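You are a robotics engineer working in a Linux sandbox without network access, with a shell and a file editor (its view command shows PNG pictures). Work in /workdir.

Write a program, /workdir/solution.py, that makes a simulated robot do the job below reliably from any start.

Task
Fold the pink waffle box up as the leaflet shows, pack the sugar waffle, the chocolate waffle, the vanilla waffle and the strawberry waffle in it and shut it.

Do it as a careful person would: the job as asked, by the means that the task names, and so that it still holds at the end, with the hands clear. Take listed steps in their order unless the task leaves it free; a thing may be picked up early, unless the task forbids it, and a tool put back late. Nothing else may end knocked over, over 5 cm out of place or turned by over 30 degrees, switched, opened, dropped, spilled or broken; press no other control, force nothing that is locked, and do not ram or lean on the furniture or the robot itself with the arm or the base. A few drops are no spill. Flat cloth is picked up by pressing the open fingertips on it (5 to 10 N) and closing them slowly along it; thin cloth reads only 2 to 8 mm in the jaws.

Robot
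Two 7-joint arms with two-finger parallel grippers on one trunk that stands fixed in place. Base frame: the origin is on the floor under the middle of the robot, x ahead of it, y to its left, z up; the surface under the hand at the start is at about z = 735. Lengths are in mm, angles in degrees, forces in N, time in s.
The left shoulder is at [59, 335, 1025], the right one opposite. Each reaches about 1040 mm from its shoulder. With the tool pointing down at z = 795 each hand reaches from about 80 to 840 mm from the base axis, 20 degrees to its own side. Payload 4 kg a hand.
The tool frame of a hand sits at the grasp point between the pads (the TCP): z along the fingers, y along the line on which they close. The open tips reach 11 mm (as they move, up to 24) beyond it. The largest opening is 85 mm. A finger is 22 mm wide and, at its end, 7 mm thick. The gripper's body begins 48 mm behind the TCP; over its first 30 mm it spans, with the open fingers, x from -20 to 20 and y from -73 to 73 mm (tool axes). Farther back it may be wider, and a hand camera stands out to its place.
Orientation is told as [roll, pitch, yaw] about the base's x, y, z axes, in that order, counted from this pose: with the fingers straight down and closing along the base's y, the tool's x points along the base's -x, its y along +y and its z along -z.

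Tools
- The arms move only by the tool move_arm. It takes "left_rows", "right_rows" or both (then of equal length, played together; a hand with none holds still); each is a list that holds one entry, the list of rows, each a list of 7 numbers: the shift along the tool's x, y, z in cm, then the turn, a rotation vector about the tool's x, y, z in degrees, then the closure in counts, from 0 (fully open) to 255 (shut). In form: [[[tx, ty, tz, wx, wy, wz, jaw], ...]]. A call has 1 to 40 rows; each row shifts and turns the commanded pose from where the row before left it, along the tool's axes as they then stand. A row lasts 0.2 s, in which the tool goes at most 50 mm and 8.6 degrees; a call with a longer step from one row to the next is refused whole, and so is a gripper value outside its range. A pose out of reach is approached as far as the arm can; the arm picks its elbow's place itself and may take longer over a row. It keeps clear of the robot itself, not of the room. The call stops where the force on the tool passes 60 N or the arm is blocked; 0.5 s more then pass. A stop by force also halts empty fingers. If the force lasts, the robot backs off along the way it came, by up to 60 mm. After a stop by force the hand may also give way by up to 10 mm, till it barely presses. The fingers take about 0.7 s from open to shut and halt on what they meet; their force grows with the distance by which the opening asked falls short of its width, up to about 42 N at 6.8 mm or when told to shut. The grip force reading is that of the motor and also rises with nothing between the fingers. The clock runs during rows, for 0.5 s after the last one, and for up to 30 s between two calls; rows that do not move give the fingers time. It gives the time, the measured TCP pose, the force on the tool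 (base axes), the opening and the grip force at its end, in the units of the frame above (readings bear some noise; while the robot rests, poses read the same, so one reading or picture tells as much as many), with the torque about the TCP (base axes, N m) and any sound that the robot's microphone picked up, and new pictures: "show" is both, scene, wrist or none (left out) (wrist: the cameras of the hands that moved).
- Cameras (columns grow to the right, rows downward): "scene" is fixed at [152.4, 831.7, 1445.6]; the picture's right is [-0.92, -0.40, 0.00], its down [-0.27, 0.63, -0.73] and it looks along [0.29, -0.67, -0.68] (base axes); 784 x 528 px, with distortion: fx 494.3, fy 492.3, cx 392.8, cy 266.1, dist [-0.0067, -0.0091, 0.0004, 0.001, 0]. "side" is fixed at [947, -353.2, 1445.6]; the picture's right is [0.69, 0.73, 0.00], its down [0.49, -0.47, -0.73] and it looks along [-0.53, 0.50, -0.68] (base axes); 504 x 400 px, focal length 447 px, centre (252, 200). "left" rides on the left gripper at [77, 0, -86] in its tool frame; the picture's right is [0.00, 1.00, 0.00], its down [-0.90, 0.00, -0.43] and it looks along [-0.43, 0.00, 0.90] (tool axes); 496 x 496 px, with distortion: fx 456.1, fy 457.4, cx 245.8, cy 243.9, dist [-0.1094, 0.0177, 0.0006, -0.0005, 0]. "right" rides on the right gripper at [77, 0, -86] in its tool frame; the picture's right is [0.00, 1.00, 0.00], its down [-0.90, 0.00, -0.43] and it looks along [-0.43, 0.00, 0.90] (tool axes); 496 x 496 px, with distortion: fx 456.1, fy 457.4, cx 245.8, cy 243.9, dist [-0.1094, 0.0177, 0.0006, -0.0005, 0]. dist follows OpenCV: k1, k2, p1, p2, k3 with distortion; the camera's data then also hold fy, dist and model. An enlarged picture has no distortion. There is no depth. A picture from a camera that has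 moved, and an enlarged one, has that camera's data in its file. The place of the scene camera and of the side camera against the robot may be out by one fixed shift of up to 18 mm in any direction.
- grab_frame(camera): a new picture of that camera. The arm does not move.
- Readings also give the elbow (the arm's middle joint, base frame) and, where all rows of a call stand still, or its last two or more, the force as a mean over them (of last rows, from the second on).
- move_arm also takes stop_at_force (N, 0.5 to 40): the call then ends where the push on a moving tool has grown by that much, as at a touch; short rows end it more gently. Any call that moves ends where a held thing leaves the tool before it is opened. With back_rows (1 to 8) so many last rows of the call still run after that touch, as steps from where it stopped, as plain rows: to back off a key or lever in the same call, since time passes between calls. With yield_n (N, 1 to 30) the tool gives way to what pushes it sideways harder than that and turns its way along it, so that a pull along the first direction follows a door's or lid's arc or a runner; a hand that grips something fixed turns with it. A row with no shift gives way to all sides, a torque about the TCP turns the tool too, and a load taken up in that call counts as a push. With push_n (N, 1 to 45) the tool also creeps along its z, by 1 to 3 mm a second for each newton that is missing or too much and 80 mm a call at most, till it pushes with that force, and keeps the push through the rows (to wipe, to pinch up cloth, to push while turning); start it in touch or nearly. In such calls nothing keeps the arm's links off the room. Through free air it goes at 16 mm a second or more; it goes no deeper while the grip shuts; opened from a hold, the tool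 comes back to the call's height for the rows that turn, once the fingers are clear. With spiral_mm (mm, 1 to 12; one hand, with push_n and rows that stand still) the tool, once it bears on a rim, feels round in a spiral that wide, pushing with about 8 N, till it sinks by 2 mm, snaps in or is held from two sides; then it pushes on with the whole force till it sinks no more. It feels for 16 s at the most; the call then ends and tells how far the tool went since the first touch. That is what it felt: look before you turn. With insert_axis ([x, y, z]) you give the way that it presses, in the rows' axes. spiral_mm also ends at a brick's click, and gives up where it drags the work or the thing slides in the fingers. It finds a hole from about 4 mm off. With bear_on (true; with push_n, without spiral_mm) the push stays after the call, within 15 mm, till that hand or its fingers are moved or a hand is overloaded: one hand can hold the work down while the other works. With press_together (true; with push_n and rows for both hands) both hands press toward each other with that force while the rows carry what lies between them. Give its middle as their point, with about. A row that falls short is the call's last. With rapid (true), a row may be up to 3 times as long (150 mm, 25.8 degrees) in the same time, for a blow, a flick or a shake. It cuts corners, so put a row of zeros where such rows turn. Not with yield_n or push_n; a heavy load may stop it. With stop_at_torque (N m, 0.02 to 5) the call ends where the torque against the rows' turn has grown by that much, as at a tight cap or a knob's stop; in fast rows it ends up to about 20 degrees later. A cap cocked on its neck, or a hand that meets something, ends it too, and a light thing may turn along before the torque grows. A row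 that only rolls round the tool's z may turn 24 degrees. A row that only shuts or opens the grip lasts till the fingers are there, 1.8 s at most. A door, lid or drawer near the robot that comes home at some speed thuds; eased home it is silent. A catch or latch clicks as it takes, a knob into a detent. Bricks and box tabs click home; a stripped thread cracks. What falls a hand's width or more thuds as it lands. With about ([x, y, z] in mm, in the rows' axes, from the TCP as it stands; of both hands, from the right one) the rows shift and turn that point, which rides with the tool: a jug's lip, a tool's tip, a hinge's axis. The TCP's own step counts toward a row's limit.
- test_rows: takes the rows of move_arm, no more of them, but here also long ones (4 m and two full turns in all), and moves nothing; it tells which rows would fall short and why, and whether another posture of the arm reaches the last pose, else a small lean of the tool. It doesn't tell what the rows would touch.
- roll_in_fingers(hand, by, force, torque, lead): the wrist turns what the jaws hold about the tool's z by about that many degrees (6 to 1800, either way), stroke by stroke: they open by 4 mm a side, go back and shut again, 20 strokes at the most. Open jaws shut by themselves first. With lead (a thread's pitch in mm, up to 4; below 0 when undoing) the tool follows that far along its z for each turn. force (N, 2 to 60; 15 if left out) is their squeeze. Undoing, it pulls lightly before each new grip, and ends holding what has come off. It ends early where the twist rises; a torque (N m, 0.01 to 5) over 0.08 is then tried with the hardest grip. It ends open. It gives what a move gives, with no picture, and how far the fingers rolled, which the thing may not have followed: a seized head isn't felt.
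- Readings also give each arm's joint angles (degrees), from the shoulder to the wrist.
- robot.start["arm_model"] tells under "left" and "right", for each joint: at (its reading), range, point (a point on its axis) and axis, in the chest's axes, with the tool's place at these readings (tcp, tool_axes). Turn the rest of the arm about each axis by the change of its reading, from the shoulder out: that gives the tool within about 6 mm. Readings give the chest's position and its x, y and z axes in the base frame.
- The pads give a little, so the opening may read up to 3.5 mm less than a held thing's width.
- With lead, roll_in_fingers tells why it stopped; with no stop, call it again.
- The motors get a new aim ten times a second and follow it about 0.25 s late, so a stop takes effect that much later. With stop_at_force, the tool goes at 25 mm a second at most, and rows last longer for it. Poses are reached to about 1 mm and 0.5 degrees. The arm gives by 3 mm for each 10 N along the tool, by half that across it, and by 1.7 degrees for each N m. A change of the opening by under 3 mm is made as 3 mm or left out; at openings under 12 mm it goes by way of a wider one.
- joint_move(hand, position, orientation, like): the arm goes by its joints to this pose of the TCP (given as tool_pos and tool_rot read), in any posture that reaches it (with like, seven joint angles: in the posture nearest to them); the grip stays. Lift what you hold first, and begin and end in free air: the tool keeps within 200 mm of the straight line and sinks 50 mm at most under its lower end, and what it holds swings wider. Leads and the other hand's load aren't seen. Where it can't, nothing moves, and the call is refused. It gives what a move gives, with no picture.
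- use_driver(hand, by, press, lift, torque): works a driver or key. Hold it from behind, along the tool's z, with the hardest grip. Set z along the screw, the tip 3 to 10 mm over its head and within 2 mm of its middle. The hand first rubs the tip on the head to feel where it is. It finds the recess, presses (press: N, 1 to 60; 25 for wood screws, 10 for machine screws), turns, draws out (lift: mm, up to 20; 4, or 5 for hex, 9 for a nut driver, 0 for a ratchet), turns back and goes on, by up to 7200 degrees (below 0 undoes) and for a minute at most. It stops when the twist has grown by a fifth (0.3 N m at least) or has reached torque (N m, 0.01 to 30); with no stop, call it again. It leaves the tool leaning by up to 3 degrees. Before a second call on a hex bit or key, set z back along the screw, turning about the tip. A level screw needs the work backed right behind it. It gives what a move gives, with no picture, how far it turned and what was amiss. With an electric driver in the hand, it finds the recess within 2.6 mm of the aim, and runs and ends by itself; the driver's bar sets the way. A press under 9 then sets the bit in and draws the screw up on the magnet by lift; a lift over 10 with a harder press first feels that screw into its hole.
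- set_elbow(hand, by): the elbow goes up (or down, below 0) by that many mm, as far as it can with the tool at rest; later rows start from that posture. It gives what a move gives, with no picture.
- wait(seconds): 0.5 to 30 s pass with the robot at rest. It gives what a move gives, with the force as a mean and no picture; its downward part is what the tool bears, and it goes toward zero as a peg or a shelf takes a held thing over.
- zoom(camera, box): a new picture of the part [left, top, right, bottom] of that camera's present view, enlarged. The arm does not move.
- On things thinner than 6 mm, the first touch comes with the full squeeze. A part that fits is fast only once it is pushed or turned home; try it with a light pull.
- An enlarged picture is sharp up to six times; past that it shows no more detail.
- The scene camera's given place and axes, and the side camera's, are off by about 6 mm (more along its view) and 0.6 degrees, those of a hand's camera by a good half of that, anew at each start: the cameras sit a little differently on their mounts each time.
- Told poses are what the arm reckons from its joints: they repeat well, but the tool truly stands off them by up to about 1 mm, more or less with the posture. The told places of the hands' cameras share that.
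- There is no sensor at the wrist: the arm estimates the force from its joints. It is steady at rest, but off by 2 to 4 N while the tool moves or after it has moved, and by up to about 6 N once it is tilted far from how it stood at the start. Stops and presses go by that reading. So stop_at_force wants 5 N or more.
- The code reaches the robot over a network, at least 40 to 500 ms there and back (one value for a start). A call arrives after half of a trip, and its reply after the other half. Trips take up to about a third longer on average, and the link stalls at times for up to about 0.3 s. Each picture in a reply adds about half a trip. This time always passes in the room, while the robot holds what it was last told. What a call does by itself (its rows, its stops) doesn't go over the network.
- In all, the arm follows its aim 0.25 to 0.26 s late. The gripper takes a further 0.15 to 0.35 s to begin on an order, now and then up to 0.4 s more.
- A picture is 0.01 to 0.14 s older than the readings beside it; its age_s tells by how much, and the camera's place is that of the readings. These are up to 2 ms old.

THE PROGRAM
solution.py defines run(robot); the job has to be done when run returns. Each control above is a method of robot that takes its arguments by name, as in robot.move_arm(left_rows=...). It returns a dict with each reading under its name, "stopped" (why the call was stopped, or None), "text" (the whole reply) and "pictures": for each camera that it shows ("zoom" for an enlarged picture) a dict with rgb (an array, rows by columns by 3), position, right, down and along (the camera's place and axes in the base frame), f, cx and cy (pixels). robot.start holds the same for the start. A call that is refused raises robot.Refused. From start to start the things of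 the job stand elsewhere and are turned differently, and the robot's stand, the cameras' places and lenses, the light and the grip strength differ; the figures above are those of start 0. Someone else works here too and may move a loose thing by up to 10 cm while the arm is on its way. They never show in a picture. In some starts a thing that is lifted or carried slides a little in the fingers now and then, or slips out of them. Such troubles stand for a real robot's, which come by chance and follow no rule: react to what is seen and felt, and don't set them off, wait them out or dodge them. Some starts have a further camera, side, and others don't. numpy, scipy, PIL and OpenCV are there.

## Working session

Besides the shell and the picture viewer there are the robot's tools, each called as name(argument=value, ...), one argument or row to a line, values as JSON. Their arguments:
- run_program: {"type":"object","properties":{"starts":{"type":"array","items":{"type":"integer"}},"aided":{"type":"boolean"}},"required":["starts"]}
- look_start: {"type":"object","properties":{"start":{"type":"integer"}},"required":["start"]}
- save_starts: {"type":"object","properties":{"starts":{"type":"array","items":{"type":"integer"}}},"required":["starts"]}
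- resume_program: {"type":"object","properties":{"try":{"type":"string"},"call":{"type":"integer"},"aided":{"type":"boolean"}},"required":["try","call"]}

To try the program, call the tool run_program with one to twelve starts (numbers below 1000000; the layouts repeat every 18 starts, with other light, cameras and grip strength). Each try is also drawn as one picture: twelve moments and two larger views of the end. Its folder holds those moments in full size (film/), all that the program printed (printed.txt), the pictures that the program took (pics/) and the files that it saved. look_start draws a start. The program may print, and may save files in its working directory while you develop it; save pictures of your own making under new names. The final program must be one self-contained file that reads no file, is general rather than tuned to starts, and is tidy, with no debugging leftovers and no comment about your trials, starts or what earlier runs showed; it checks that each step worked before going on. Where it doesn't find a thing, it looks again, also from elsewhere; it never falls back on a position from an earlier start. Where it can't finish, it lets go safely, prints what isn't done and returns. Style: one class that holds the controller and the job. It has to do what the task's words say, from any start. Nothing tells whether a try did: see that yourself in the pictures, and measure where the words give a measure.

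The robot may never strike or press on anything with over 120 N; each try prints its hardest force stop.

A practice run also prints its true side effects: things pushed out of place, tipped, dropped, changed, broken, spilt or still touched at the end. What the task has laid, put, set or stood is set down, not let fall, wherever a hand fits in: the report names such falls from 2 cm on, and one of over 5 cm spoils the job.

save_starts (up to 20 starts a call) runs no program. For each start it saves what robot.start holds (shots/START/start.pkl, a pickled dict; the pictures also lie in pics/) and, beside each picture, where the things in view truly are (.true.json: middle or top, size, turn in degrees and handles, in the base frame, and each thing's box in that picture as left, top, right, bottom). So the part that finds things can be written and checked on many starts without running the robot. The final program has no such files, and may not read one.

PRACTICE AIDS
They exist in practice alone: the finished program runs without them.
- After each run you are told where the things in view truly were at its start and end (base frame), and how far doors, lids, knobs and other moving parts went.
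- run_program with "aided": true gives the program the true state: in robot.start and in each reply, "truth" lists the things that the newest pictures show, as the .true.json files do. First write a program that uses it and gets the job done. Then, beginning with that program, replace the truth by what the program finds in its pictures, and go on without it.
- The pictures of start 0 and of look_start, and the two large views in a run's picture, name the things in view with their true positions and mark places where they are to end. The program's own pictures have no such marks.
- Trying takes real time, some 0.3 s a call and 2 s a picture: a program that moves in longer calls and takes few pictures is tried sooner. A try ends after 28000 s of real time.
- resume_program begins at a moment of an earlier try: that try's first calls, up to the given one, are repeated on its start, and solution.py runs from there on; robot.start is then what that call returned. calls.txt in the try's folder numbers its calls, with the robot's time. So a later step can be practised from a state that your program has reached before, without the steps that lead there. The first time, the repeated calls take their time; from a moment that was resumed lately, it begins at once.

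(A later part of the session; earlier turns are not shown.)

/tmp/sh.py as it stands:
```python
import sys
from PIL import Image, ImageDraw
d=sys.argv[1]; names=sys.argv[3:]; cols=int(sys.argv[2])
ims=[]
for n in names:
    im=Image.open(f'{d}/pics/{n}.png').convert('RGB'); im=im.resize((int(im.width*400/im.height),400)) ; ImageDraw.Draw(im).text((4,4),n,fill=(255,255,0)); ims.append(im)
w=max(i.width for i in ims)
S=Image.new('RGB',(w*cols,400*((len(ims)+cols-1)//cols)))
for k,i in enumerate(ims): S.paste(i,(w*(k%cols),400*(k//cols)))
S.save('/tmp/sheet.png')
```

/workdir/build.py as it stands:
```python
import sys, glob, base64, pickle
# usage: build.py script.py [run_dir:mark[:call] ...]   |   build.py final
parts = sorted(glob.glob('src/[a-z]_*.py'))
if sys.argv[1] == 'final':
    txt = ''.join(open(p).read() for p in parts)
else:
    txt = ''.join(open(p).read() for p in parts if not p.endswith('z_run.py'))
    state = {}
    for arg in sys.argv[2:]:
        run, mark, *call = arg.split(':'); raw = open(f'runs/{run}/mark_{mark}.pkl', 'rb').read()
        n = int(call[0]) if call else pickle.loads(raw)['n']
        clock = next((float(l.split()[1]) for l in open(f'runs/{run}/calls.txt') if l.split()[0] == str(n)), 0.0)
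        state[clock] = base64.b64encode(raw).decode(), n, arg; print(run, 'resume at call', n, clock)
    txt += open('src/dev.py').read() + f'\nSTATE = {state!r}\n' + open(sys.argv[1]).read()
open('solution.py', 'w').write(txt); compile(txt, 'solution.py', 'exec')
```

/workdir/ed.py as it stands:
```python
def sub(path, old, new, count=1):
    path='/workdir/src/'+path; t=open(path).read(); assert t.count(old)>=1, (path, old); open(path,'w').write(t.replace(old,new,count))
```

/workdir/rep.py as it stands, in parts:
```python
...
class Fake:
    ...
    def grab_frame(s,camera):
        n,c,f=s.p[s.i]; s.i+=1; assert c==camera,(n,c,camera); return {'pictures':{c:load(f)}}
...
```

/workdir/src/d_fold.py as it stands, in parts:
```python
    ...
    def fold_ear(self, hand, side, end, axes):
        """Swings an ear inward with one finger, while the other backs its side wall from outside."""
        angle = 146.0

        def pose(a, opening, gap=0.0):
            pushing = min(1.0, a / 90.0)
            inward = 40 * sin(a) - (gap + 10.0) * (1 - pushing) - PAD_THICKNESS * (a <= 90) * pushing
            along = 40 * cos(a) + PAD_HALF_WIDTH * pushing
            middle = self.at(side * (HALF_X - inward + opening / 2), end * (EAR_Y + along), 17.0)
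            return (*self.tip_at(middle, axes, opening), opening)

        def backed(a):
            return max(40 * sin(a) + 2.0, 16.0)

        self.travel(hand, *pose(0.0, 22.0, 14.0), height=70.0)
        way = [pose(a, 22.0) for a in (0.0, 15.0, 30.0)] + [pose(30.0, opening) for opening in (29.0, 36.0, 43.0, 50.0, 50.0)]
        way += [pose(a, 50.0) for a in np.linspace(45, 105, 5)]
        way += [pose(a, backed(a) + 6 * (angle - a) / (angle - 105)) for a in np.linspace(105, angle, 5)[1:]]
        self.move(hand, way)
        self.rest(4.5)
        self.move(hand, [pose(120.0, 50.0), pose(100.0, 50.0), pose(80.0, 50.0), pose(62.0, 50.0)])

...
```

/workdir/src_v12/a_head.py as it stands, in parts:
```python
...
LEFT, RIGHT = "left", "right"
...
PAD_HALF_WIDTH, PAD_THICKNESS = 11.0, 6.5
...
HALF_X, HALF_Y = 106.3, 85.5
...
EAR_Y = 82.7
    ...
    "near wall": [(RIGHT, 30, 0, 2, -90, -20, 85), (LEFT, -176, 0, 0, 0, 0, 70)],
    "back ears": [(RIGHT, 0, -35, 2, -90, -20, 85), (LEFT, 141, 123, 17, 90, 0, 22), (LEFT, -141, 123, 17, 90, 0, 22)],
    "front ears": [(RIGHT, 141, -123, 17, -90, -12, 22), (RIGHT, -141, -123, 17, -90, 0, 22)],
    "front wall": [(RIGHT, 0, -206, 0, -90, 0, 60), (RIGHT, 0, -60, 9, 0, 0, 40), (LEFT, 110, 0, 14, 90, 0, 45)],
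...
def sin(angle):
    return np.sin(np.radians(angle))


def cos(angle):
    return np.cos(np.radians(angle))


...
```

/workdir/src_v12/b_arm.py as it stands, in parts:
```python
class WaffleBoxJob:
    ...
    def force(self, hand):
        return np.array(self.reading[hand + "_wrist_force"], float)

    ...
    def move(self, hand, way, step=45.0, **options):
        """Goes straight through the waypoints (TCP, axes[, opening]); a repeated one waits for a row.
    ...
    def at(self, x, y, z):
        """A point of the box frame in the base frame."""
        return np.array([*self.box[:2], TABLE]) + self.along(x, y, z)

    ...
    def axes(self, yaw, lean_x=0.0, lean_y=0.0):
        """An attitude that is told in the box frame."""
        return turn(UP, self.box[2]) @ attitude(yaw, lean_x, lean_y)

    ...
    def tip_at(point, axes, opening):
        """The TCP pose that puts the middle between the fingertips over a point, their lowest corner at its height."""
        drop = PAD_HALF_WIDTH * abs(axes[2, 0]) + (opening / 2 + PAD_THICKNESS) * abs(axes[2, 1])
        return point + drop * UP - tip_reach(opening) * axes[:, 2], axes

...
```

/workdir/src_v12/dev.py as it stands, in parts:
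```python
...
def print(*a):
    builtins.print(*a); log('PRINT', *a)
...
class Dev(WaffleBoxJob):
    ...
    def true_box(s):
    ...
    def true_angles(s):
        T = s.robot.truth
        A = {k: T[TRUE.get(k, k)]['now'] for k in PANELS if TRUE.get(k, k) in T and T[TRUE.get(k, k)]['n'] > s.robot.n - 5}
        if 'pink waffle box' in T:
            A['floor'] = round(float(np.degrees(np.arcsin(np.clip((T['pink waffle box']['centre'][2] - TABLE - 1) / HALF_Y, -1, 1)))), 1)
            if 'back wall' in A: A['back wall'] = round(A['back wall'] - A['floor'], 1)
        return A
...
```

resume_program(
  try="122_start8010",
  call=100,
  aided=true,
)

```text
start 8010: the program ran to its end; ended at 212 s after 27 calls; force stops 0; side effects: waffle box is still touched; waffle box left back ear is still touched; picture: runs/127_start8010/film.png
truly, at the start (base frame, mm): pink waffle box middle [414.0, 246.0, 736.0], turned -14.0 degrees; sugar waffle middle [491.0, -229.0, 749.0], turned -38.0 degrees; pink waffle box inside top [414.0, 248.0, 737.0], turned -14.0 degrees; chocolate waffle middle [540.0, -171.0, 749.0], turned -43.0 degrees; vanilla waffle middle [404.0, -156.0, 749.0], turned -41.0 degrees; strawberry waffle middle [452.0, -98.0, 749.0], turned -37.0 degrees; pink waffle box right side middle [541.0, 214.0, 736.0], turned to 0.0 degrees (shut 90.0, open 0.0); pink waffle box right front ear middle [513.0, 106.0, 736.0], turned to -0.0 degrees (shut 90.0, open 0.0); pink waffle box front wall middle [387.0, 140.0, 736.0], turned to -0.0 degrees (shut 90.0, open 0.0); pink waffle box right back ear middle [567.0, 320.0, 736.0], turned to 0.0 degrees (shut 90.0, open 0.0); pink waffle box wall top middle [380.0, 113.0, 736.0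], turned to -0.0 degrees (shut 90.0, open 0.0); pink waffle box inner wall middle [374.0, 88.0, 736.0], turned to -0.0 degrees (shut 90.0, open 0.0); pink waffle box back wall middle [441.0, 353.0, 736.0], turned to -0.0 degrees (shut 90.0, open 0.0); waffle tray middle [472.0, -164.0, 741.0], turned -130.0 degrees; waffle box leaflet middle [789.0, 128.0, 868.0], turned -86.0 degrees; pink waffle box left side middle [287.0, 278.0, 736.0], turned to 0.0 degrees (shut 90.0, open 0.0)
truly, at the end (base frame, mm): pink waffle box middle [481.0, 230.0, 736.0], turned 0.0 degrees; sugar waffle middle [491.0, -229.0, 749.0], turned -38.0 degrees; pink waffle box inside top [481.0, 232.0, 737.0], turned 0.0 degrees; chocolate waffle middle [540.0, -171.0, 749.0], turned -43.0 degrees; vanilla waffle middle [404.0, -156.0, 749.0], turned -41.0 degrees; strawberry waffle middle [452.0, -98.0, 749.0], turned -37.0 degrees; pink waffle box left back ear middle [395.0, 331.0, 760.0], turned to 45.8 degrees (shut 90.0, open 0.0); pink waffle box front wall middle [482.0, 120.0, 736.0], turned to 0.0 degrees (shut 90.0, open 0.0); pink waffle box wall top middle [482.0, 93.0, 736.0], turned to 0.0 degrees (shut 90.0, open 0.0); pink waffle box left lid wing middle [360.0, 449.0, 736.0], turned to 0.1 degrees (shut 90.0, open 0.0); pink waffle box back wall middle [481.0, 340.0, 736.0], turned to 0.0 degrees (shut 90.0, open 0.0); pink waffle box left side middle [376.0, 230.0, 761.0], turned to 91.8 degrees (shut 90.0, open 0.0); pink waffle box right side middle [590.0, 231.0, 760.0], turned to 83.6 degrees (shut 90.0, open 0.0); pink waffle box inner wall middle [482.0, 67.0, 736.0], turned to 0.0 degrees (shut 90.0, open 0.0); pink waffle box left front ear middle [376.0,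 118.0, 760.0], turned to -0.6 degrees (shut 90.0, open 0.0); pink waffle box right front ear middle [591.0, 119.0, 760.0], turned to -0.6 degrees (shut 90.0, open 0.0)
truly, parts that move: pink waffle box right side turns from 90 (shut) to 0 (open) degrees: 0 at the start, 0 to 89 on the way, 83.6 at the end; pink waffle box right front ear turns from 90 (shut) to 0 (open) degrees: -0 at the start, -0.6 to -0 on the way, -0.6 at the end; pink waffle box front wall turns from 90 (shut) to 0 (open) degrees: -0 at the start, -0 to -0 on the way, 0 at the end; pink waffle box right back ear turns from 90 (shut) to 0 (open) degrees: 0 at the start, 0 to 147.8 on the way, 86.2 at the end; pink waffle box wall top turns from 90 (shut) to 0 (open) degrees: -0 at the start, -0 to -0 on the way, 0 at the end; pink waffle box inner wall turns from 90 (shut) to 0 (open) degrees: -0 at the start, -0 to -0 on the way, 0 at the end; pink waffle box back wall turns from 90 (shut) to 0 (open) degrees: -0 at the start, -0 to -0 on the way, 0 at the end; pink waffle box left side turns from 90 (shut) to 0 (open) degrees: 0 at the start, 0 to 91.8 on the way, 91.8 at the end
0 [89.3, 8.4, 0.0] [0.5 0.6 1. ]
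8 [91.4, 15.9, 0.0] [-1.8 -0.1  0.9]
15 [91.8, 23.1, 0.0] [-1.8  0.7  0.9]
22 [91.8, 31.0, 0.0] [-1.5 -0.2  0. ]
30 [91.8, 38.6, 0.0] [-0.7  0.9  0.7]
38 [91.8, 45.8, 0.0] [-1.   1.8  1.1]
```

```bash
cd /workdir && cat > exp_ear.py <<'E'
H = 17.0
def script(j):
    j.watch = ('near wall', 'near back ear', 'back wall'); j.where = ()
    j.box = np.array([481.4, 230.4, 0.3]) + [-1.3, -1.5, -0.2]; j.opening = {LEFT: 22.0, RIGHT: 85.0}
    side, end, hand = -1, 1, LEFT
    def pose(a, opening, gap=0.0, h=H, lean=0.0):
        pushing = min(1.0, a / 90.0)
        inward = 40 * sin(a) - (gap + 10.0) * (1 - pushing) - PAD_THICKNESS * (a <= 90) * pushing
        along = 40 * cos(a) + PAD_HALF_WIDTH * pushing
        middle = j.at(side * (HALF_X - inward + opening / 2), end * (EAR_Y + along), h)
        return (*j.tip_at(middle, j.axes(90, side * lean), opening), opening)
    j.aim[hand] = pose(0.0, 22.0, 14.0)[:2]
    angle = 146.0; backed = lambda a: max(40 * sin(a) + 2.0, 16.0)
    way = [pose(a, 22.0) for a in (0.0, 15.0, 30.0)] + [pose(30.0, opening) for opening in (29.0, 36.0, 43.0, 50.0, 50.0)]
    way += [pose(a, 50.0) for a in np.linspace(45, 105, 5)]
    way += [pose(a, backed(a) + 6 * (angle - a) / (angle - 105)) for a in np.linspace(105, angle, 5)[1:]]
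    j.move(hand, way[:8])
    for c in ('scene', 'side', 'left'): j.robot.grab_frame(camera=c)
    A = j.true_angles(); print([A.get(k) for k in j.watch], j.force(LEFT), j.true_box())
    j.robot.zoom(camera='scene', box=[270, 150, 400, 240])
    j.robot.zoom(camera='side', box=[230, 200, 330, 280])
E
python3 build.py exp_ear.py 122_start8010:s:100
```

```text
122_start8010 resume at call 100 196.6
```

resume_program(
  try="122_start8010",
  call=100,
  aided=true,
)

```text
start 8010: the program ran to its end; ended at 201 s after 6 calls; force stops 0; side effects: waffle box is still touched; waffle box left back ear is still touched; picture: runs/128_start8010/film.png
truly, at the start (base frame, mm): pink waffle box middle [414.0, 246.0, 736.0], turned -14.0 degrees; sugar waffle middle [491.0, -229.0, 749.0], turned -38.0 degrees; pink waffle box inside top [414.0, 248.0, 737.0], turned -14.0 degrees; chocolate waffle middle [540.0, -171.0, 749.0], turned -43.0 degrees; vanilla waffle middle [404.0, -156.0, 749.0], turned -41.0 degrees; strawberry waffle middle [452.0, -98.0, 749.0], turned -37.0 degrees; pink waffle box right side middle [541.0, 214.0, 736.0], turned to 0.0 degrees (shut 90.0, open 0.0); pink waffle box right front ear middle [513.0, 106.0, 736.0], turned to -0.0 degrees (shut 90.0, open 0.0); pink waffle box front wall middle [387.0, 140.0, 736.0], turned to -0.0 degrees (shut 90.0, open 0.0); pink waffle box right back ear middle [567.0, 320.0, 736.0], turned to 0.0 degrees (shut 90.0, open 0.0); pink waffle box wall top middle [380.0, 113.0, 736.0], turned to -0.0 degrees (shut 90.0, open 0.0); pink waffle box inner wall middle [374.0, 88.0, 736.0], turned to -0.0 degrees (shut 90.0, open 0.0); pink waffle box back wall middle [441.0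, 353.0, 736.0], turned to -0.0 degrees (shut 90.0, open 0.0); waffle tray middle [472.0, -164.0, 741.0], turned -130.0 degrees; waffle box leaflet middle [789.0, 128.0, 868.0], turned -86.0 degrees; pink waffle box left side middle [287.0, 278.0, 736.0], turned to 0.0 degrees (shut 90.0, open 0.0)
truly, at the end (base frame, mm): pink waffle box middle [482.0, 230.0, 737.0], turned 0.0 degrees; sugar waffle middle [491.0, -229.0, 749.0], turned -38.0 degrees; pink waffle box inside top [482.0, 231.0, 738.0], turned 0.0 degrees; chocolate waffle middle [540.0, -171.0, 749.0], turned -43.0 degrees; vanilla waffle middle [404.0, -156.0, 749.0], turned -41.0 degrees; strawberry waffle middle [452.0, -98.0, 749.0], turned -37.0 degrees; pink waffle box left back ear middle [391.0, 336.0, 760.0], turned to 29.9 degrees (shut 90.0, open 0.0); pink waffle box front wall middle [482.0, 120.0, 736.0], turned to 0.6 degrees (shut 90.0, open 0.0); pink waffle box wall top middle [482.0, 93.0, 737.0], turned to 0.0 degrees (shut 90.0, open 0.0); pink waffle box left lid wing middle [361.0, 449.0, 736.0], turned to 0.1 degrees (shut 90.0, open 0.0); pink waffle box left side middle [378.0, 230.0, 761.0], turned to 95.6 degrees (shut 90.0, open 0.0); pink waffle box right side middle [591.0, 230.0, 761.0], turned to 83.6 degrees (shut 90.0, open 0.0); pink waffle box inner wall middle [482.0, 66.0, 737.0], turned to 0.0 degrees (shut 90.0, open 0.0); pink waffle box left front ear middle [378.0, 118.0, 760.0], turned to -0.6 degrees (shut 90.0, open 0.0); pink waffle box back wall middle [482.0, 340.0, 737.0], turned to -1.2 degrees (shut 90.0, open 0.0); pink waffle box right front ear middle [591.0, 118.0, 760.0], turned to -0.6 degrees (shut 90.0, open 0.0)
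truly, parts that move: pink waffle box right side turns from 90 (shut) to 0 (open) degrees: 0 at the start, 0 to 89 on the way, 83.6 at the end; pink waffle box right front ear turns from 90 (shut) to 0 (open) degrees: -0 at the start, -0.6 to -0 on the way, -0.6 at the end; pink waffle box front wall turns from 90 (shut) to 0 (open) degrees: -0 at the start, -0 to 0.6 on the way, 0.6 at the end; pink waffle box right back ear turns from 90 (shut) to 0 (open) degrees: 0 at the start, 0 to 147.8 on the way, 86.2 at the end; pink waffle box wall top turns from 90 (shut) to 0 (open) degrees: -0 at the start, -0 to -0 on the way, 0 at the end; pink waffle box inner wall turns from 90 (shut) to 0 (open) degrees: -0 at the start, -0 to -0 on the way, 0 at the end; pink waffle box back wall turns from 90 (shut) to 0 (open) degrees: -0 at the start, -1.5 to -0 on the way, -1.2 at the end; pink waffle box left side turns from 90 (shut) to 0 (open) degrees: 0 at the start, 0 to 96 on the way, 95.6 at the end
[95.8, 29.7, -2.0] [-1.1  2.4  2.3] [482. 230.   0.]
```

```bash
cd /workdir && ls runs/128*/pics | grep png; python3 /tmp/sh.py runs/128_start8010 3 $(ls runs/128*/pics | grep png | tail -3 | sed 's/.png//')
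```

```text
125_scene.png
126_side.png
127_left.png
128_zoom.png
129_zoom.png
```

View /tmp/sheet.png

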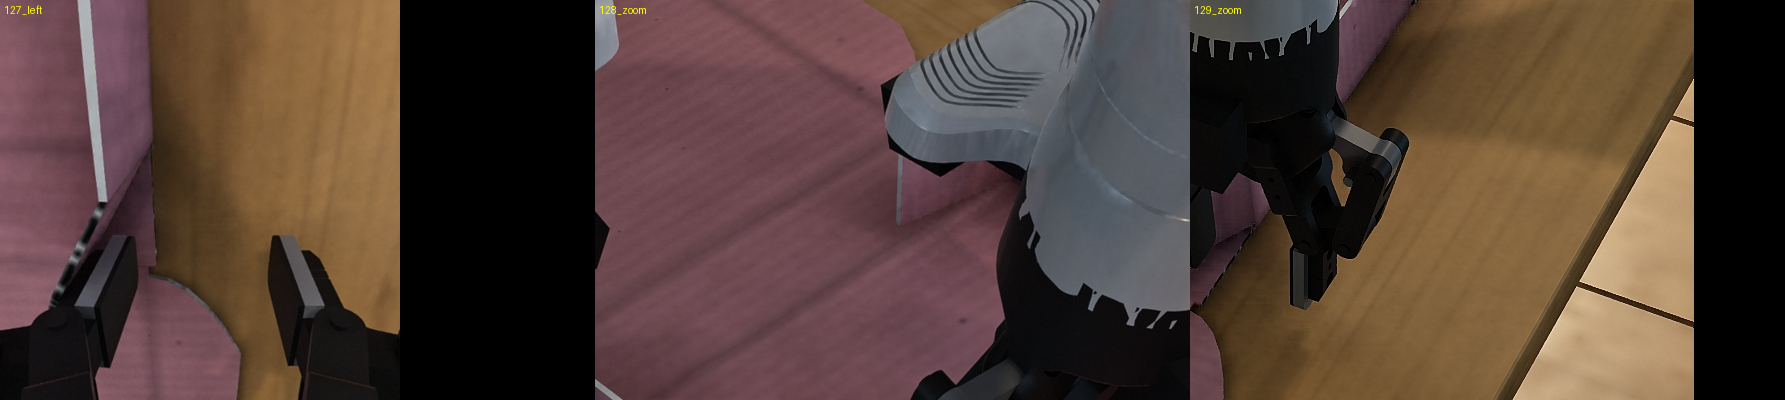

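```bash
cd /workdir && sed -i 's/along = 40 \* cos(a) + PAD_HALF_WIDTH \* pushing/along = 40 * cos(a) + PAD_HALF_WIDTH + 3.0 * (1 - pushing)/; s/    j.aim\[hand\] = pose(0.0, 22.0, 14.0)\[:2\]/    j.move(hand, [pose(0.0, 22.0, 14.0)])/; /zoom/d' exp_ear.py && python3 build.py exp_ear.py 122_start8010:s:100
```

```text
122_start8010 resume at call 100 196.6
```

resume_program(
  try="122_start8010",
  call=100,
  aided=true,
)

```text
start 8010: the program ran to its end; ended at 201 s after 5 calls; force stops 0; side effects: waffle box is still touched; waffle box left back ear is still touched; picture: runs/129_start8010/film.png
truly, at the start (base frame, mm): pink waffle box middle [414.0, 246.0, 736.0], turned -14.0 degrees; sugar waffle middle [491.0, -229.0, 749.0], turned -38.0 degrees; pink waffle box inside top [414.0, 248.0, 737.0], turned -14.0 degrees; chocolate waffle middle [540.0, -171.0, 749.0], turned -43.0 degrees; vanilla waffle middle [404.0, -156.0, 749.0], turned -41.0 degrees; strawberry waffle middle [452.0, -98.0, 749.0], turned -37.0 degrees; pink waffle box right side middle [541.0, 214.0, 736.0], turned to 0.0 degrees (shut 90.0, open 0.0); pink waffle box right front ear middle [513.0, 106.0, 736.0], turned to -0.0 degrees (shut 90.0, open 0.0); pink waffle box front wall middle [387.0, 140.0, 736.0], turned to -0.0 degrees (shut 90.0, open 0.0); pink waffle box right back ear middle [567.0, 320.0, 736.0], turned to 0.0 degrees (shut 90.0, open 0.0); pink waffle box wall top middle [380.0, 113.0, 736.0], turned to -0.0 degrees (shut 90.0, open 0.0); pink waffle box inner wall middle [374.0, 88.0, 736.0], turned to -0.0 degrees (shut 90.0, open 0.0); pink waffle box back wall middle [441.0, 353.0, 736.0], turned to -0.0 degrees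 (shut 90.0, open 0.0); waffle tray middle [472.0, -164.0, 741.0], turned -130.0 degrees; waffle box leaflet middle [789.0, 128.0, 868.0], turned -86.0 degrees; pink waffle box left side middle [287.0, 278.0, 736.0], turned to 0.0 degrees (shut 90.0, open 0.0)
truly, at the end (base frame, mm): pink waffle box middle [481.0, 230.0, 736.0], turned 0.0 degrees; sugar waffle middle [491.0, -229.0, 749.0], turned -38.0 degrees; pink waffle box inside top [481.0, 232.0, 737.0], turned 0.0 degrees; chocolate waffle middle [540.0, -171.0, 749.0], turned -43.0 degrees; vanilla waffle middle [404.0, -156.0, 749.0], turned -41.0 degrees; strawberry waffle middle [452.0, -98.0, 749.0], turned -37.0 degrees; pink waffle box left back ear middle [389.0, 335.0, 760.0], turned to 32.2 degrees (shut 90.0, open 0.0); pink waffle box front wall middle [482.0, 120.0, 736.0], turned to 0.0 degrees (shut 90.0, open 0.0); pink waffle box left lid wing middle [360.0, 449.0, 736.0], turned to 0.1 degrees (shut 90.0, open 0.0); pink waffle box wall top middle [482.0, 93.0, 736.0], turned to 0.0 degrees (shut 90.0, open 0.0); pink waffle box left side middle [375.0, 230.0, 761.0], turned to 90.4 degrees (shut 90.0, open 0.0); pink waffle box right side middle [590.0, 231.0, 760.0], turned to 83.6 degrees (shut 90.0, open 0.0); pink waffle box inner wall middle [482.0, 67.0, 736.0], turned to 0.0 degrees (shut 90.0, open 0.0); pink waffle box back wall middle [481.0, 340.0, 736.0], turned to 0.0 degrees (shut 90.0, open 0.0); pink waffle box left front ear middle [375.0, 118.0, 760.0], turned to -0.6 degrees (shut 90.0, open 0.0); pink waffle box right front ear middle [591.0, 119.0, 760.0], turned to -0.6 degrees (shut 90.0, open 0.0)
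truly, parts that move: pink waffle box right side turns from 90 (shut) to 0 (open) degrees: 0 at the start, 0 to 89 on the way, 83.6 at the end; pink waffle box right front ear turns from 90 (shut) to 0 (open) degrees: -0 at the start, -0.6 to -0 on the way, -0.6 at the end; pink waffle box front wall turns from 90 (shut) to 0 (open) degrees: -0 at the start, -0 to -0 on the way, 0 at the end; pink waffle box right back ear turns from 90 (shut) to 0 (open) degrees: 0 at the start, 0 to 147.8 on the way, 86.2 at the end; pink waffle box wall top turns from 90 (shut) to 0 (open) degrees: -0 at the start, -0 to -0 on the way, 0 at the end; pink waffle box inner wall turns from 90 (shut) to 0 (open) degrees: -0 at the start, -0 to -0 on the way, 0 at the end; pink waffle box back wall turns from 90 (shut) to 0 (open) degrees: -0 at the start, -0 to -0 on the way, 0 at the end; pink waffle box left side turns from 90 (shut) to 0 (open) degrees: 0 at the start, 0 to 90.4 on the way, 90.4 at the end
[90.4, 32.2, 0.0] [ 0.8  1.8 -0.1] [481.4 230.4   0.3]
```

```bash
cd /workdir && python3 - <<'E'
from ed import sub
sub('d_fold.py', '''        """Swings an ear inward with one finger, while the other backs its side wall from outside."""
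''', '''        """Swings an ear inward with one finger, while the other backs its side wall from outside.

        The finger pushes near the ear's tip, so that the wall stays upright and the ear's foot clears the card under it.
        """
''')
sub('d_fold.py', 'along = 40 * cos(a) + PAD_HALF_WIDTH * pushing', 'along = 40 * cos(a) + PAD_HALF_WIDTH + 3.0 * (1 - pushing)')
sub('d_fold.py', 'way = [pose(a, 22.0) for a in (0.0, 15.0, 30.0)] + [pose(30.0, opening) for opening in (29.0, 36.0, 43.0, 50.0, 50.0)]',
    'way = [pose(a, 22.0) for a in np.linspace(0, 40, 5)] + [pose(40.0, opening) for opening in (29.0, 36.0, 43.0, 50.0, 50.0)]')
sub('d_fold.py', 'np.linspace(45, 105, 5)]', 'np.linspace(53, 105, 5)]')
sub('a_head.py', '(LEFT, 141, 123, 17, 90, 0, 22), (LEFT, -141, 123, 17, 90, 0, 22)', '(LEFT, 141, 137, 17, 90, 0, 22), (LEFT, -141, 137, 17, 90, 0, 22)')
sub('a_head.py', '(RIGHT, 141, -123, 17, -90, -12, 22), (RIGHT, -141, -123, 17, -90, 0, 22)', '(RIGHT, 141, -137, 17, -90, -12, 22), (RIGHT, -141, -137, 17, -90, 0, 22)')
E
python3 build.py final; diff final_v12.py solution.py; cat lay.py | head -50
```

```text
110,111c110,111
<     "back ears": [(RIGHT, 0, -35, 2, -90, -20, 85), (LEFT, 141, 123, 17, 90, 0, 22), (LEFT, -141, 123, 17, 90, 0, 22)],
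<     "front ears": [(RIGHT, 141, -123, 17, -90, -12, 22), (RIGHT, -141, -123, 17, -90, 0, 22)],
---
>     "back ears": [(RIGHT, 0, -35, 2, -90, -20, 85), (LEFT, 141, 137, 17, 90, 0, 22), (LEFT, -141, 137, 17, 90, 0, 22)],
>     "front ears": [(RIGHT, 141, -137, 17, -90, -12, 22), (RIGHT, -141, -137, 17, -90, 0, 22)],
800c800,803
<         """Swings an ear inward with one finger, while the other backs its side wall from outside."""
---
>         """Swings an ear inward with one finger, while the other backs its side wall from outside.
> 
>         The finger pushes near the ear's tip, so that the wall stays upright and the ear's foot clears the card under it.
>         """
806c809
<             along = 40 * cos(a) + PAD_HALF_WIDTH * pushing
---
>             along = 40 * cos(a) + PAD_HALF_WIDTH + 3.0 * (1 - pushing)
814,815c817,818
<         way = [pose(a, 22.0) for a in (0.0, 15.0, 30.0)] + [pose(30.0, opening) for opening in (29.0, 36.0, 43.0, 50.0, 50.0)]
<         way += [pose(a, 50.0) for a in np.linspace(45, 105, 5)]
---
>         way = [pose(a, 22.0) for a in np.linspace(0, 40, 5)] + [pose(40.0, opening) for opening in (29.0, 36.0, 43.0, 50.0, 50.0)]
>         way += [pose(a, 50.0) for a in np.linspace(53, 105, 5)]
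import json,glob,pickle,numpy as np
def truth(k):
    T={}
    for f in glob.glob(f'shots/{k}/pics/*.true.json'):
        for t in json.load(open(f))['things']: T[t['name']]=t
    return T
if __name__=='__main__':
  for k in range(18):
    T=truth(k); s=pickle.load(open(f'shots/{k}/start.pkl','rb'))
    f=lambda n:(T[n]['centre'][:2]+[T[n]['yaw']]) if n in T else None
    print(k,'box',f('pink waffle box'),T['pink waffle box']['foot_top_z'],'tray',f('waffle tray'),'leaf',f('waffle box leaflet'),list(s['pictures']),np.round(s['pictures']['scene']['position']).astype(int),[n for n in T if 'waffle' not in n])
```

run_program(
  starts=[7016,7017,8010,10008,10009,10010,10011,10012,10013,10014,10015,10016],
)

```text
start 7016: the program ran to its end; ended at 979 s after 473 calls; force stops 0; side effects: none; picture: runs/130_start7016/film.png
truly, at the start (base frame, mm): pink waffle box middle [424.0, 200.0, 736.0], turned -26.0 degrees; sugar waffle middle [478.0, -133.0, 749.0], turned 70.0 degrees; pink waffle box inside top [424.0, 202.0, 737.0], turned -26.0 degrees; chocolate waffle middle [408.0, -105.0, 749.0], turned 65.0 degrees; vanilla waffle middle [435.0, -239.0, 749.0], turned 67.0 degrees; strawberry waffle middle [365.0, -210.0, 749.0], turned 71.0 degrees; waffle tray middle [422.0, -172.0, 741.0], turned -22.0 degrees; pink waffle box back wall middle [471.0, 299.0, 736.0], turned to -0.0 degrees (shut 90.0, open 0.0); pink waffle box right back ear middle [588.0, 242.0, 736.0], turned to 0.0 degrees (shut 90.0, open 0.0); pink waffle box right side middle [541.0, 144.0, 736.0], turned to 0.0 degrees (shut 90.0, open 0.0); pink waffle box lid middle [517.0, 395.0, 736.0], turned to 0.0 degrees (shut 90.0, open 0.0); pink waffle box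 left back ear middle [353.0, 355.0, 736.0], turned to 0.0 degrees (shut 90.0, open 0.0); pink waffle box right lid wing middle [628.0, 345.0, 736.0], turned to 0.0 degrees (shut 90.0, open 0.0); pink waffle box front wall middle [376.0, 101.0, 736.0], turned to -0.0 degrees (shut 90.0, open 0.0); pink waffle box left side middle [306.0, 257.0, 736.0], turned to 0.0 degrees (shut 90.0, open 0.0); pink waffle box right front ear middle [493.0, 43.0, 736.0], turned to -0.0 degrees (shut 90.0, open 0.0)
truly, at the end (base frame, mm): pink waffle box inside top [493.0, 100.0, 737.0], turned 1.0 degrees; pink waffle box wall top middle [494.0, 15.0, 785.0], turned to 84.3 degrees (shut 90.0, open 0.0); pink waffle box front wall middle [494.0, 13.0, 761.0], turned to 89.4 degrees (shut 90.0, open 0.0); pink waffle box inner wall middle [494.0, 19.0, 762.0], turned to 94.8 degrees (shut 90.0, open 0.0); pink waffle box lid flap middle [494.0, 23.0, 758.0], turned to 85.1 degrees (shut 90.0, open 0.0); pink waffle box lid middle [493.0, 105.0, 782.0], turned to 94.7 degrees (shut 90.0, open 0.0); pink waffle box left lid wing middle [391.0, 101.0, 762.0], turned to 91.1 degrees (shut 90.0, open 0.0); pink waffle box right lid wing middle [596.0, 103.0, 762.0], turned to 89.0 degrees (shut 90.0, open 0.0); pink waffle box right side middle [600.0, 100.0, 761.0], turned to 90.3 degrees (shut 90.0, open 0.0); pink waffle box left side middle [387.0, 97.0, 761.0], turned to 89.6 degrees (shut 90.0, open 0.0); pink waffle box back wall middle [493.0, 185.0, 761.0], turned to 87.6 degrees (shut 90.0, open 0.0); waffle tray middle [421.0, -172.0, 741.0], turned -22.0 degrees; waffle box leaflet middle [783.0, 144.0, 868.0], turned -79.0 degrees
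truly, parts that move: pink waffle box back wall turns from 90 (shut) to 0 (open) degrees: -0 at the start, -0.1 to 91 on the way, 87.6 at the end; pink waffle box right back ear turns from 90 (shut) to 0 (open) degrees: 0 at the start, -13.1 to 149 on the way, 89.5 at the end; pink waffle box right side turns from 90 (shut) to 0 (open) degrees: 0 at the start, 0 to 142.1 on the way, 90.3 at the end; pink waffle box lid turns from 90 (shut) to 0 (open) degrees: 0 at the start, -0.8 to 94.7 on the way, 94.7 at the end; pink waffle box left back ear turns from 90 (shut) to 0 (open) degrees: 0 at the start, -18.9 to 148.2 on the way, 89.5 at the end; pink waffle box right lid wing turns from 90 (shut) to 0 (open) degrees: 0 at the start, 0 to 150.9 on the way, 89 at the end; pink waffle box front wall turns from 90 (shut) to 0 (open) degrees: -0 at the start, -0 to 90.7 on the way, 89.4 at the end; pink waffle box left side turns from 90 (shut) to 0 (open) degrees: 0 at the start, 0 to 144 on the way, 89.6 at the end
The box is folded, packed and shut.

start 7017: the program ran to its end; ended at 871 s after 458 calls; force stops 0; side effects: none; picture: runs/130_start7017/film.png
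truly, at the start (base frame, mm): pink waffle box middle [418.0, 73.0, 736.0], turned -7.0 degrees; sugar waffle middle [403.0, -232.0, 749.0], turned 115.0 degrees; pink waffle box inside top [419.0, 74.0, 737.0], turned -7.0 degrees; chocolate waffle middle [333.0, -261.0, 749.0], turned 110.0 degrees; vanilla waffle middle [448.0, -337.0, 749.0], turned 112.0 degrees; strawberry waffle middle [378.0, -366.0, 749.0], turned 116.0 degrees; pink waffle box right side middle [548.0, 57.0, 736.0], turned to 0.0 degrees (shut 90.0, open 0.0); pink waffle box front wall middle [405.0, -37.0, 736.0], turned to -0.0 degrees (shut 90.0, open 0.0); pink waffle box wall top middle [402.0, -64.0, 736.0], turned to -0.0 degrees (shut 90.0, open 0.0); pink waffle box back wall middle [432.0, 182.0, 736.0], turned to -0.0 degrees (shut 90.0, open 0.0); pink waffle box right front ear middle [534.0, -55.0, 736.0], turned to -0.0 degrees (shut 90.0, open 0.0); pink waffle box right back ear middle [561.0, 165.0, 736.0], turned to 0.0 degrees (shut 90.0, open 0.0); pink waffle box inner wall middle [398.0, -90.0, 736.0], turned to -0.0 degrees (shut 90.0, open 0.0); pink waffle box left side middle [289.0, 89.0, 736.0], turned to 0.0 degrees (shut 90.0, open 0.0); pink waffle box left front ear middle [275.0, -22.0, 736.0], turned to -0.0 degrees (shut 90.0, open 0.0); pink waffle box left back ear middle [303.0, 197.0, 736.0], turned to 0.0 degrees (shut 90.0, open 0.0)
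truly, at the end (base frame, mm): pink waffle box middle [492.0, 48.0, 736.0], turned 1.0 degrees; pink waffle box inside top [492.0, 49.0, 737.0], turned 1.0 degrees; pink waffle box wall top middle [493.0, -35.0, 785.0], turned to 85.4 degrees (shut 90.0, open 0.0); pink waffle box front wall middle [493.0, -38.0, 761.0], turned to 89.4 degrees (shut 90.0, open 0.0); pink waffle box inner wall middle [493.0, -32.0, 761.0], turned to 93.7 degrees (shut 90.0, open 0.0); pink waffle box lid flap middle [493.0, -28.0, 758.0], turned to 85.1 degrees (shut 90.0, open 0.0); pink waffle box lid middle [491.0, 54.0, 782.0], turned to 94.7 degrees (shut 90.0, open 0.0); pink waffle box left lid wing middle [390.0, 50.0, 762.0], turned to 91.7 degrees (shut 90.0, open 0.0); pink waffle box right lid wing middle [594.0, 53.0, 762.0], turned to 90.2 degrees (shut 90.0, open 0.0); pink waffle box left side middle [385.0, 46.0, 761.0], turned to 89.6 degrees (shut 90.0, open 0.0); pink waffle box right side middle [598.0, 50.0, 761.0], turned to 90.4 degrees (shut 90.0, open 0.0); pink waffle box back wall middle [490.0, 134.0, 761.0], turned to 87.6 degrees (shut 90.0, open 0.0); waffle tray middle [391.0, -299.0, 741.0], turned 23.0 degrees; waffle box leaflet middle [797.0, 46.0, 868.0], turned -108.0 degrees
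truly, parts that move: pink waffle box right side turns from 90 (shut) to 0 (open) degrees: 0 at the start, 0 to 141.7 on the way, 90.4 at the end; pink waffle box front wall turns from 90 (shut) to 0 (open) degrees: -0 at the start, -0 to 90.7 on the way, 89.4 at the end; pink waffle box wall top turns from 90 (shut) to 0 (open) degrees: -0 at the start, -0 to 100 on the way, 85.4 at the end; pink waffle box back wall turns from 90 (shut) to 0 (open) degrees: -0 at the start, -0.1 to 91.1 on the way, 87.6 at the end; pink waffle box right front ear turns from 90 (shut) to 0 (open) degrees: -0 at the start, -12.3 to 146.2 on the way, 89.6 at the end; pink waffle box right back ear turns from 90 (shut) to 0 (open) degrees: 0 at the start, -12.3 to 145.4 on the way, 89.5 at the end; pink waffle box inner wall turns from 90 (shut) to 0 (open) degrees: -0 at the start, -0 to 108 on the way, 93.7 at the end; pink waffle box left side turns from 90 (shut) to 0 (open) degrees: 0 at the start, 0 to 144.2 on the way, 89.6 at the end
The box is folded, packed and shut.

start 8010: the program did not end by itself; ended at 58 s after 31 calls; force stops 0; side effects: waffle box is still touched; waffle box right side is still touched; waffle box left side is still touched; picture: runs/130_start8010/film.png
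truly, at the start (base frame, mm): pink waffle box middle [414.0, 246.0, 736.0], turned -14.0 degrees; sugar waffle middle [491.0, -229.0, 749.0], turned -38.0 degrees; pink waffle box inside top [414.0, 248.0, 737.0], turned -14.0 degrees; chocolate waffle middle [540.0, -171.0, 749.0], turned -43.0 degrees; vanilla waffle middle [404.0, -156.0, 749.0], turned -41.0 degrees; strawberry waffle middle [452.0, -98.0, 749.0], turned -37.0 degrees; pink waffle box right side middle [541.0, 214.0, 736.0], turned to 0.0 degrees (shut 90.0, open 0.0); pink waffle box right front ear middle [513.0, 106.0, 736.0], turned to -0.0 degrees (shut 90.0, open 0.0); pink waffle box front wall middle [387.0, 140.0, 736.0], turned to -0.0 degrees (shut 90.0, open 0.0); pink waffle box right back ear middle [567.0, 320.0, 736.0], turned to 0.0 degrees (shut 90.0, open 0.0); pink waffle box wall top middle [380.0, 113.0, 736.0], turned to -0.0 degrees (shut 90.0, open 0.0); pink waffle box inner wall middle [374.0, 88.0, 736.0], turned to -0.0 degrees (shut 90.0, open 0.0); pink waffle box back wall middle [441.0, 353.0, 736.0], turned to -0.0 degrees (shut 90.0, open 0.0); waffle tray middle [472.0, -164.0, 741.0], turned -130.0 degrees; waffle box leaflet middle [789.0, 128.0, 868.0], turned -86.0 degrees; pink waffle box left side middle [287.0, 278.0, 736.0], turned to 0.0 degrees (shut 90.0, open 0.0)
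truly, at the end (base frame, mm): pink waffle box middle [414.0, 248.0, 736.0], turned -14.0 degrees; sugar waffle middle [491.0, -229.0, 749.0], turned -38.0 degrees; pink waffle box inside top [415.0, 249.0, 737.0], turned -14.0 degrees; chocolate waffle middle [540.0, -171.0, 749.0], turned -43.0 degrees; vanilla waffle middle [404.0, -156.0, 749.0], turned -41.0 degrees; strawberry waffle middle [452.0, -98.0, 749.0], turned -37.0 degrees; pink waffle box right side middle [541.0, 216.0, 736.0], turned to 0.5 degrees (shut 90.0, open 0.0); pink waffle box left side middle [288.0, 280.0, 736.0], turned to -0.0 degrees (shut 90.0, open 0.0); pink waffle box right back ear middle [568.0, 322.0, 736.0], turned to 0.0 degrees (shut 90.0, open 0.0); pink waffle box right front ear middle [513.0, 107.0, 736.0], turned to 0.0 degrees (shut 90.0, open 0.0); pink waffle box left front ear middle [260.0, 171.0, 736.0], turned to 0.0 degrees (shut 90.0, open 0.0); pink waffle box front wall middle [387.0, 141.0, 736.0], turned to 0.0 degrees (shut 90.0, open 0.0); pink waffle box left back ear middle [315.0, 386.0, 736.0], turned to 0.0 degrees (shut 90.0, open 0.0); pink waffle box back wall middle [441.0, 354.0, 736.0], turned to 0.0 degrees (shut 90.0, open 0.0); pink waffle box wall top middle [381.0, 115.0, 736.0], turned to -0.0 degrees (shut 90.0, open 0.0); pink waffle box inner wall middle [374.0, 89.0, 736.0], turned to -0.0 degrees (shut 90.0, open 0.0)
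truly, parts that move: pink waffle box right side turns from 90 (shut) to 0 (open) degrees: 0 at the start, 0 to 0.5 on the way, 0.5 at the end; pink waffle box right front ear turns from 90 (shut) to 0 (open) degrees: -0 at the start, -0 to -0 on the way, 0 at the end; pink waffle box front wall turns from 90 (shut) to 0 (open) degrees: -0 at the start, -0 to -0 on the way, 0 at the end; pink waffle box right back ear turns from 90 (shut) to 0 (open) degrees: 0 at the start, 0 to 0 on the way, 0 at the end; pink waffle box wall top turns from 90 (shut) to 0 (open) degrees: -0 at the start, -0 to -0 on the way, -0 at the end; pink waffle box inner wall turns from 90 (shut) to 0 (open) degrees: -0 at the start, -0 to -0 on the way, -0 at the end; pink waffle box back wall turns from 90 (shut) to 0 (open) degrees: -0 at the start, -0 to -0 on the way, 0 at the end; pink waffle box left side turns from 90 (shut) to 0 (open) degrees: 0 at the start, 0 to 0 on the way, -0 at the end

start 10008: the program ran to its end; ended at 793 s after 459 calls; force stops 0; side effects: none; picture: runs/130_start10008/film.png
truly, at the start (base frame, mm): pink waffle box middle [414.0, 246.0, 736.0], turned -14.0 degrees; sugar waffle middle [491.0, -230.0, 749.0], turned -38.0 degrees; pink waffle box inside top [414.0, 248.0, 737.0], turned -14.0 degrees; chocolate waffle middle [540.0, -171.0, 749.0], turned -43.0 degrees; vanilla waffle middle [404.0, -157.0, 749.0], turned -41.0 degrees; strawberry waffle middle [452.0, -98.0, 749.0], turned -37.0 degrees; pink waffle box right side middle [541.0, 214.0, 736.0], turned to 0.0 degrees (shut 90.0, open 0.0); pink waffle box right front ear middle [513.0, 106.0, 736.0], turned to -0.0 degrees (shut 90.0, open 0.0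); pink waffle box front wall middle [387.0, 139.0, 736.0], turned to -0.0 degrees (shut 90.0, open 0.0); pink waffle box right back ear middle [567.0, 320.0, 736.0], turned to 0.0 degrees (shut 90.0, open 0.0); pink waffle box wall top middle [380.0, 113.0, 736.0], turned to -0.0 degrees (shut 90.0, open 0.0); pink waffle box back wall middle [441.0, 353.0, 736.0], turned to -0.0 degrees (shut 90.0, open 0.0); pink waffle box inner wall middle [374.0, 87.0, 736.0], turned to -0.0 degrees (shut 90.0, open 0.0); waffle tray middle [472.0, -164.0, 741.0], turned -130.0 degrees; waffle box leaflet middle [789.0, 128.0, 868.0], turned -86.0 degrees; pink waffle box left side middle [287.0, 278.0, 736.0], turned to 0.0 degrees (shut 90.0, open 0.0)
truly, at the end (base frame, mm): pink waffle box inside top [491.0, 107.0, 737.0], turned 1.0 degrees; pink waffle box wall top middle [493.0, 22.0, 785.0], turned to 84.1 degrees (shut 90.0, open 0.0); pink waffle box front wall middle [493.0, 19.0, 761.0], turned to 89.4 degrees (shut 90.0, open 0.0); pink waffle box inner wall middle [493.0, 26.0, 762.0], turned to 95.0 degrees (shut 90.0, open 0.0); pink waffle box lid flap middle [493.0, 30.0, 758.0], turned to 85.1 degrees (shut 90.0, open 0.0); pink waffle box lid middle [491.0, 112.0, 782.0], turned to 94.7 degrees (shut 90.0, open 0.0); pink waffle box left lid wing middle [389.0, 107.0, 762.0], turned to 91.7 degrees (shut 90.0, open 0.0); pink waffle box right lid wing middle [593.0, 111.0, 762.0], turned to 90.2 degrees (shut 90.0, open 0.0); pink waffle box left side middle [385.0, 103.0, 761.0], turned to 89.6 degrees (shut 90.0, open 0.0); pink waffle box right side middle [597.0, 108.0, 761.0], turned to 90.2 degrees (shut 90.0, open 0.0); pink waffle box back wall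 middle [489.0, 192.0, 761.0], turned to 87.6 degrees (shut 90.0, open 0.0); waffle tray middle [472.0, -164.0, 741.0], turned -130.0 degrees; waffle box leaflet middle [789.0, 128.0, 868.0], turned -86.0 degrees
truly, parts that move: pink waffle box right side turns from 90 (shut) to 0 (open) degrees: 0 at the start, 0 to 142.6 on the way, 90.2 at the end; pink waffle box right front ear turns from 90 (shut) to 0 (open) degrees: -0 at the start, -14.1 to 148.1 on the way, 89.6 at the end; pink waffle box front wall turns from 90 (shut) to 0 (open) degrees: -0 at the start, -0 to 90.7 on the way, 89.4 at the end; pink waffle box right back ear turns from 90 (shut) to 0 (open) degrees: 0 at the start, -14.1 to 144.8 on the way, 89.5 at the end; pink waffle box wall top turns from 90 (shut) to 0 (open) degrees: -0 at the start, -0 to 84.1 on the way, 84.1 at the end; pink waffle box back wall turns from 90 (shut) to 0 (open) degrees: -0 at the start, -0.1 to 90.7 on the way, 87.6 at the end; pink waffle box inner wall turns from 90 (shut) to 0 (open) degrees: -0 at the start, -0 to 108.4 on the way, 95 at the end; pink waffle box left side turns from 90 (shut) to 0 (open) degrees: 0 at the start, 0 to 142.3 on the way, 89.6 at the end
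The box is folded, packed and shut.

start 10009: the program ran to its end; ended at 849 s after 460 calls; force stops 0; side effects: none; picture: runs/130_start10009/film.png
truly, at the start (base frame, mm): pink waffle box middle [380.0, 149.0, 736.0], turned -6.0 degrees; sugar waffle middle [392.0, -152.0, 749.0], turned 135.0 degrees; pink waffle box inside top [380.0, 150.0, 737.0], turned -6.0 degrees; chocolate waffle middle [336.0, -204.0, 749.0], turned 130.0 degrees; vanilla waffle middle [470.0, -235.0, 749.0], turned 132.0 degrees; strawberry waffle middle [415.0, -287.0, 749.0], turned 136.0 degrees; pink waffle box right front ear middle [498.0, 24.0, 736.0], turned to -0.0 degrees (shut 90.0, open 0.0); pink waffle box front wall middle [368.0, 39.0, 736.0], turned to -0.0 degrees (shut 90.0, open 0.0); pink waffle box wall top middle [366.0, 13.0, 736.0], turned to -0.0 degrees (shut 90.0, open 0.0); pink waffle box inner wall middle [363.0, -14.0, 736.0], turned to -0.0 degrees (shut 90.0, open 0.0); pink waffle box right side middle [510.0, 136.0, 736.0], turned to 0.0 degrees (shut 90.0, open 0.0); waffle tray middle [403.0, -219.0, 741.0], turned 43.0 degrees; waffle box leaflet middle [738.0, 118.0, 868.0], turned -92.0 degrees; pink waffle box left front ear middle [239.0, 51.0, 736.0], turned to -0.0 degrees (shut 90.0, open 0.0); pink waffle box right back ear middle [521.0, 244.0, 736.0], turned to 0.0 degrees (shut 90.0, open 0.0); pink waffle box back wall middle [391.0, 258.0, 736.0], turned to -0.0 degrees (shut 90.0, open 0.0)
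truly, at the end (base frame, mm): pink waffle box middle [492.0, 52.0, 736.0], turned 0.0 degrees; pink waffle box inside top [492.0, 53.0, 737.0], turned 0.0 degrees; pink waffle box wall top middle [491.0, -31.0, 785.0], turned to 84.6 degrees (shut 90.0, open 0.0); pink waffle box front wall middle [491.0, -34.0, 761.0], turned to 89.4 degrees (shut 90.0, open 0.0); pink waffle box inner wall middle [491.0, -28.0, 761.0], turned to 94.5 degrees (shut 90.0, open 0.0); pink waffle box lid flap middle [491.0, -24.0, 758.0], turned to 85.1 degrees (shut 90.0, open 0.0); pink waffle box lid middle [492.0, 58.0, 782.0], turned to 94.7 degrees (shut 90.0, open 0.0); pink waffle box left lid wing middle [390.0, 56.0, 762.0], turned to 90.9 degrees (shut 90.0, open 0.0); pink waffle box right lid wing middle [594.0, 54.0, 762.0], turned to 89.5 degrees (shut 90.0, open 0.0); pink waffle box left side middle [385.0, 52.0, 761.0], turned to 89.6 degrees (shut 90.0, open 0.0); pink waffle box right side middle [598.0, 51.0, 761.0], turned to 90.2 degrees (shut 90.0, open 0.0); pink waffle box back wall middle [493.0, 138.0, 761.0], turned to 87.6 degrees (shut 90.0, open 0.0); waffle tray middle [403.0, -219.0, 741.0], turned 43.0 degrees; waffle box leaflet middle [738.0, 118.0, 868.0], turned -92.0 degrees
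truly, parts that move: pink waffle box right front ear turns from 90 (shut) to 0 (open) degrees: -0 at the start, -13.3 to 146.2 on the way, 89.6 at the end; pink waffle box front wall turns from 90 (shut) to 0 (open) degrees: -0 at the start, -0 to 90.5 on the way, 89.4 at the end; pink waffle box wall top turns from 90 (shut) to 0 (open) degrees: -0 at the start, -0 to 99.2 on the way, 84.6 at the end; pink waffle box inner wall turns from 90 (shut) to 0 (open) degrees: -0 at the start, -0 to 107.5 on the way, 94.5 at the end; pink waffle box right side turns from 90 (shut) to 0 (open) degrees: 0 at the start, 0 to 142.2 on the way, 90.2 at the end; pink waffle box left front ear turns from 90 (shut) to 0 (open) degrees: -0 at the start, -14.2 to 148.1 on the way, 89.6 at the end; pink waffle box right back ear turns from 90 (shut) to 0 (open) degrees: 0 at the start, -13.3 to 147.1 on the way, 89.5 at the end; pink waffle box back wall turns from 90 (shut) to 0 (open) degrees: -0 at the start, -0 to 91.1 on the way, 87.6 at the end
The box is folded, packed and shut.

start 10010: the program ran to its end; ended at 1007 s after 457 calls; force stops 0; side effects: none; picture: runs/130_start10010/film.png
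truly, at the start (base frame, mm): pink waffle box middle [400.0, 254.0, 736.0], turned 9.0 degrees; sugar waffle middle [447.0, -116.0, 749.0], turned 158.0 degrees; pink waffle box inside top [400.0, 255.0, 737.0], turned 9.0 degrees; chocolate waffle middle [416.0, -185.0, 749.0], turned 153.0 degrees; vanilla waffle middle [551.0, -162.0, 749.0], turned 155.0 degrees; strawberry waffle middle [520.0, -232.0, 749.0], turned 159.0 degrees; waffle tray middle [483.0, -174.0, 741.0], turned 66.0 degrees; pink waffle box right side middle [529.0, 274.0, 736.0], turned to 0.0 degrees (shut 90.0, open 0.0); pink waffle box right back ear middle [511.0, 382.0, 736.0], turned to 0.0 degrees (shut 90.0, open 0.0); pink waffle box right front ear middle [546.0, 164.0, 736.0], turned to -0.0 degrees (shut 90.0, open 0.0); waffle box leaflet middle [783.0, 182.0, 868.0], turned -90.0 degrees; pink waffle box back wall middle [383.0, 362.0, 736.0], turned to -0.0 degrees (shut 90.0, open 0.0); pink waffle box right lid wing middle [485.0, 489.0, 736.0], turned to 0.0 degrees (shut 90.0, open 0.0); pink waffle box front wall middle [417.0, 145.0, 736.0], turned to -0.0 degrees (shut 90.0, open 0.0); pink waffle box wall top middle [422.0, 118.0, 736.0], turned to -0.0 degrees (shut 90.0, open 0.0); pink waffle box inner wall middle [426.0, 92.0, 736.0], turned to -0.0 degrees (shut 90.0, open 0.0)
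truly, at the end (base frame, mm): pink waffle box middle [487.0, 73.0, 736.0], turned 0.0 degrees; pink waffle box inside top [487.0, 75.0, 737.0], turned 0.0 degrees; pink waffle box wall top middle [487.0, -10.0, 785.0], turned to 84.1 degrees (shut 90.0, open 0.0); pink waffle box front wall middle [487.0, -13.0, 761.0], turned to 89.4 degrees (shut 90.0, open 0.0); pink waffle box inner wall middle [487.0, -6.0, 762.0], turned to 95.0 degrees (shut 90.0, open 0.0); pink waffle box lid flap middle [487.0, -2.0, 758.0], turned to 85.1 degrees (shut 90.0, open 0.0); pink waffle box lid middle [487.0, 80.0, 782.0], turned to 94.7 degrees (shut 90.0, open 0.0); pink waffle box right lid wing middle [589.0, 77.0, 762.0], turned to 90.0 degrees (shut 90.0, open 0.0); pink waffle box left lid wing middle [385.0, 77.0, 762.0], turned to 91.3 degrees (shut 90.0, open 0.0); pink waffle box right side middle [593.0, 73.0, 761.0], turned to 90.5 degrees (shut 90.0, open 0.0); pink waffle box left side middle [381.0, 74.0, 761.0], turned to 89.6 degrees (shut 90.0, open 0.0); pink waffle box back wall middle [487.0, 160.0, 761.0], turned to 87.6 degrees (shut 90.0, open 0.0); waffle tray middle [483.0, -174.0, 741.0], turned 66.0 degrees; waffle box leaflet middle [783.0, 182.0, 868.0], turned -90.0 degrees
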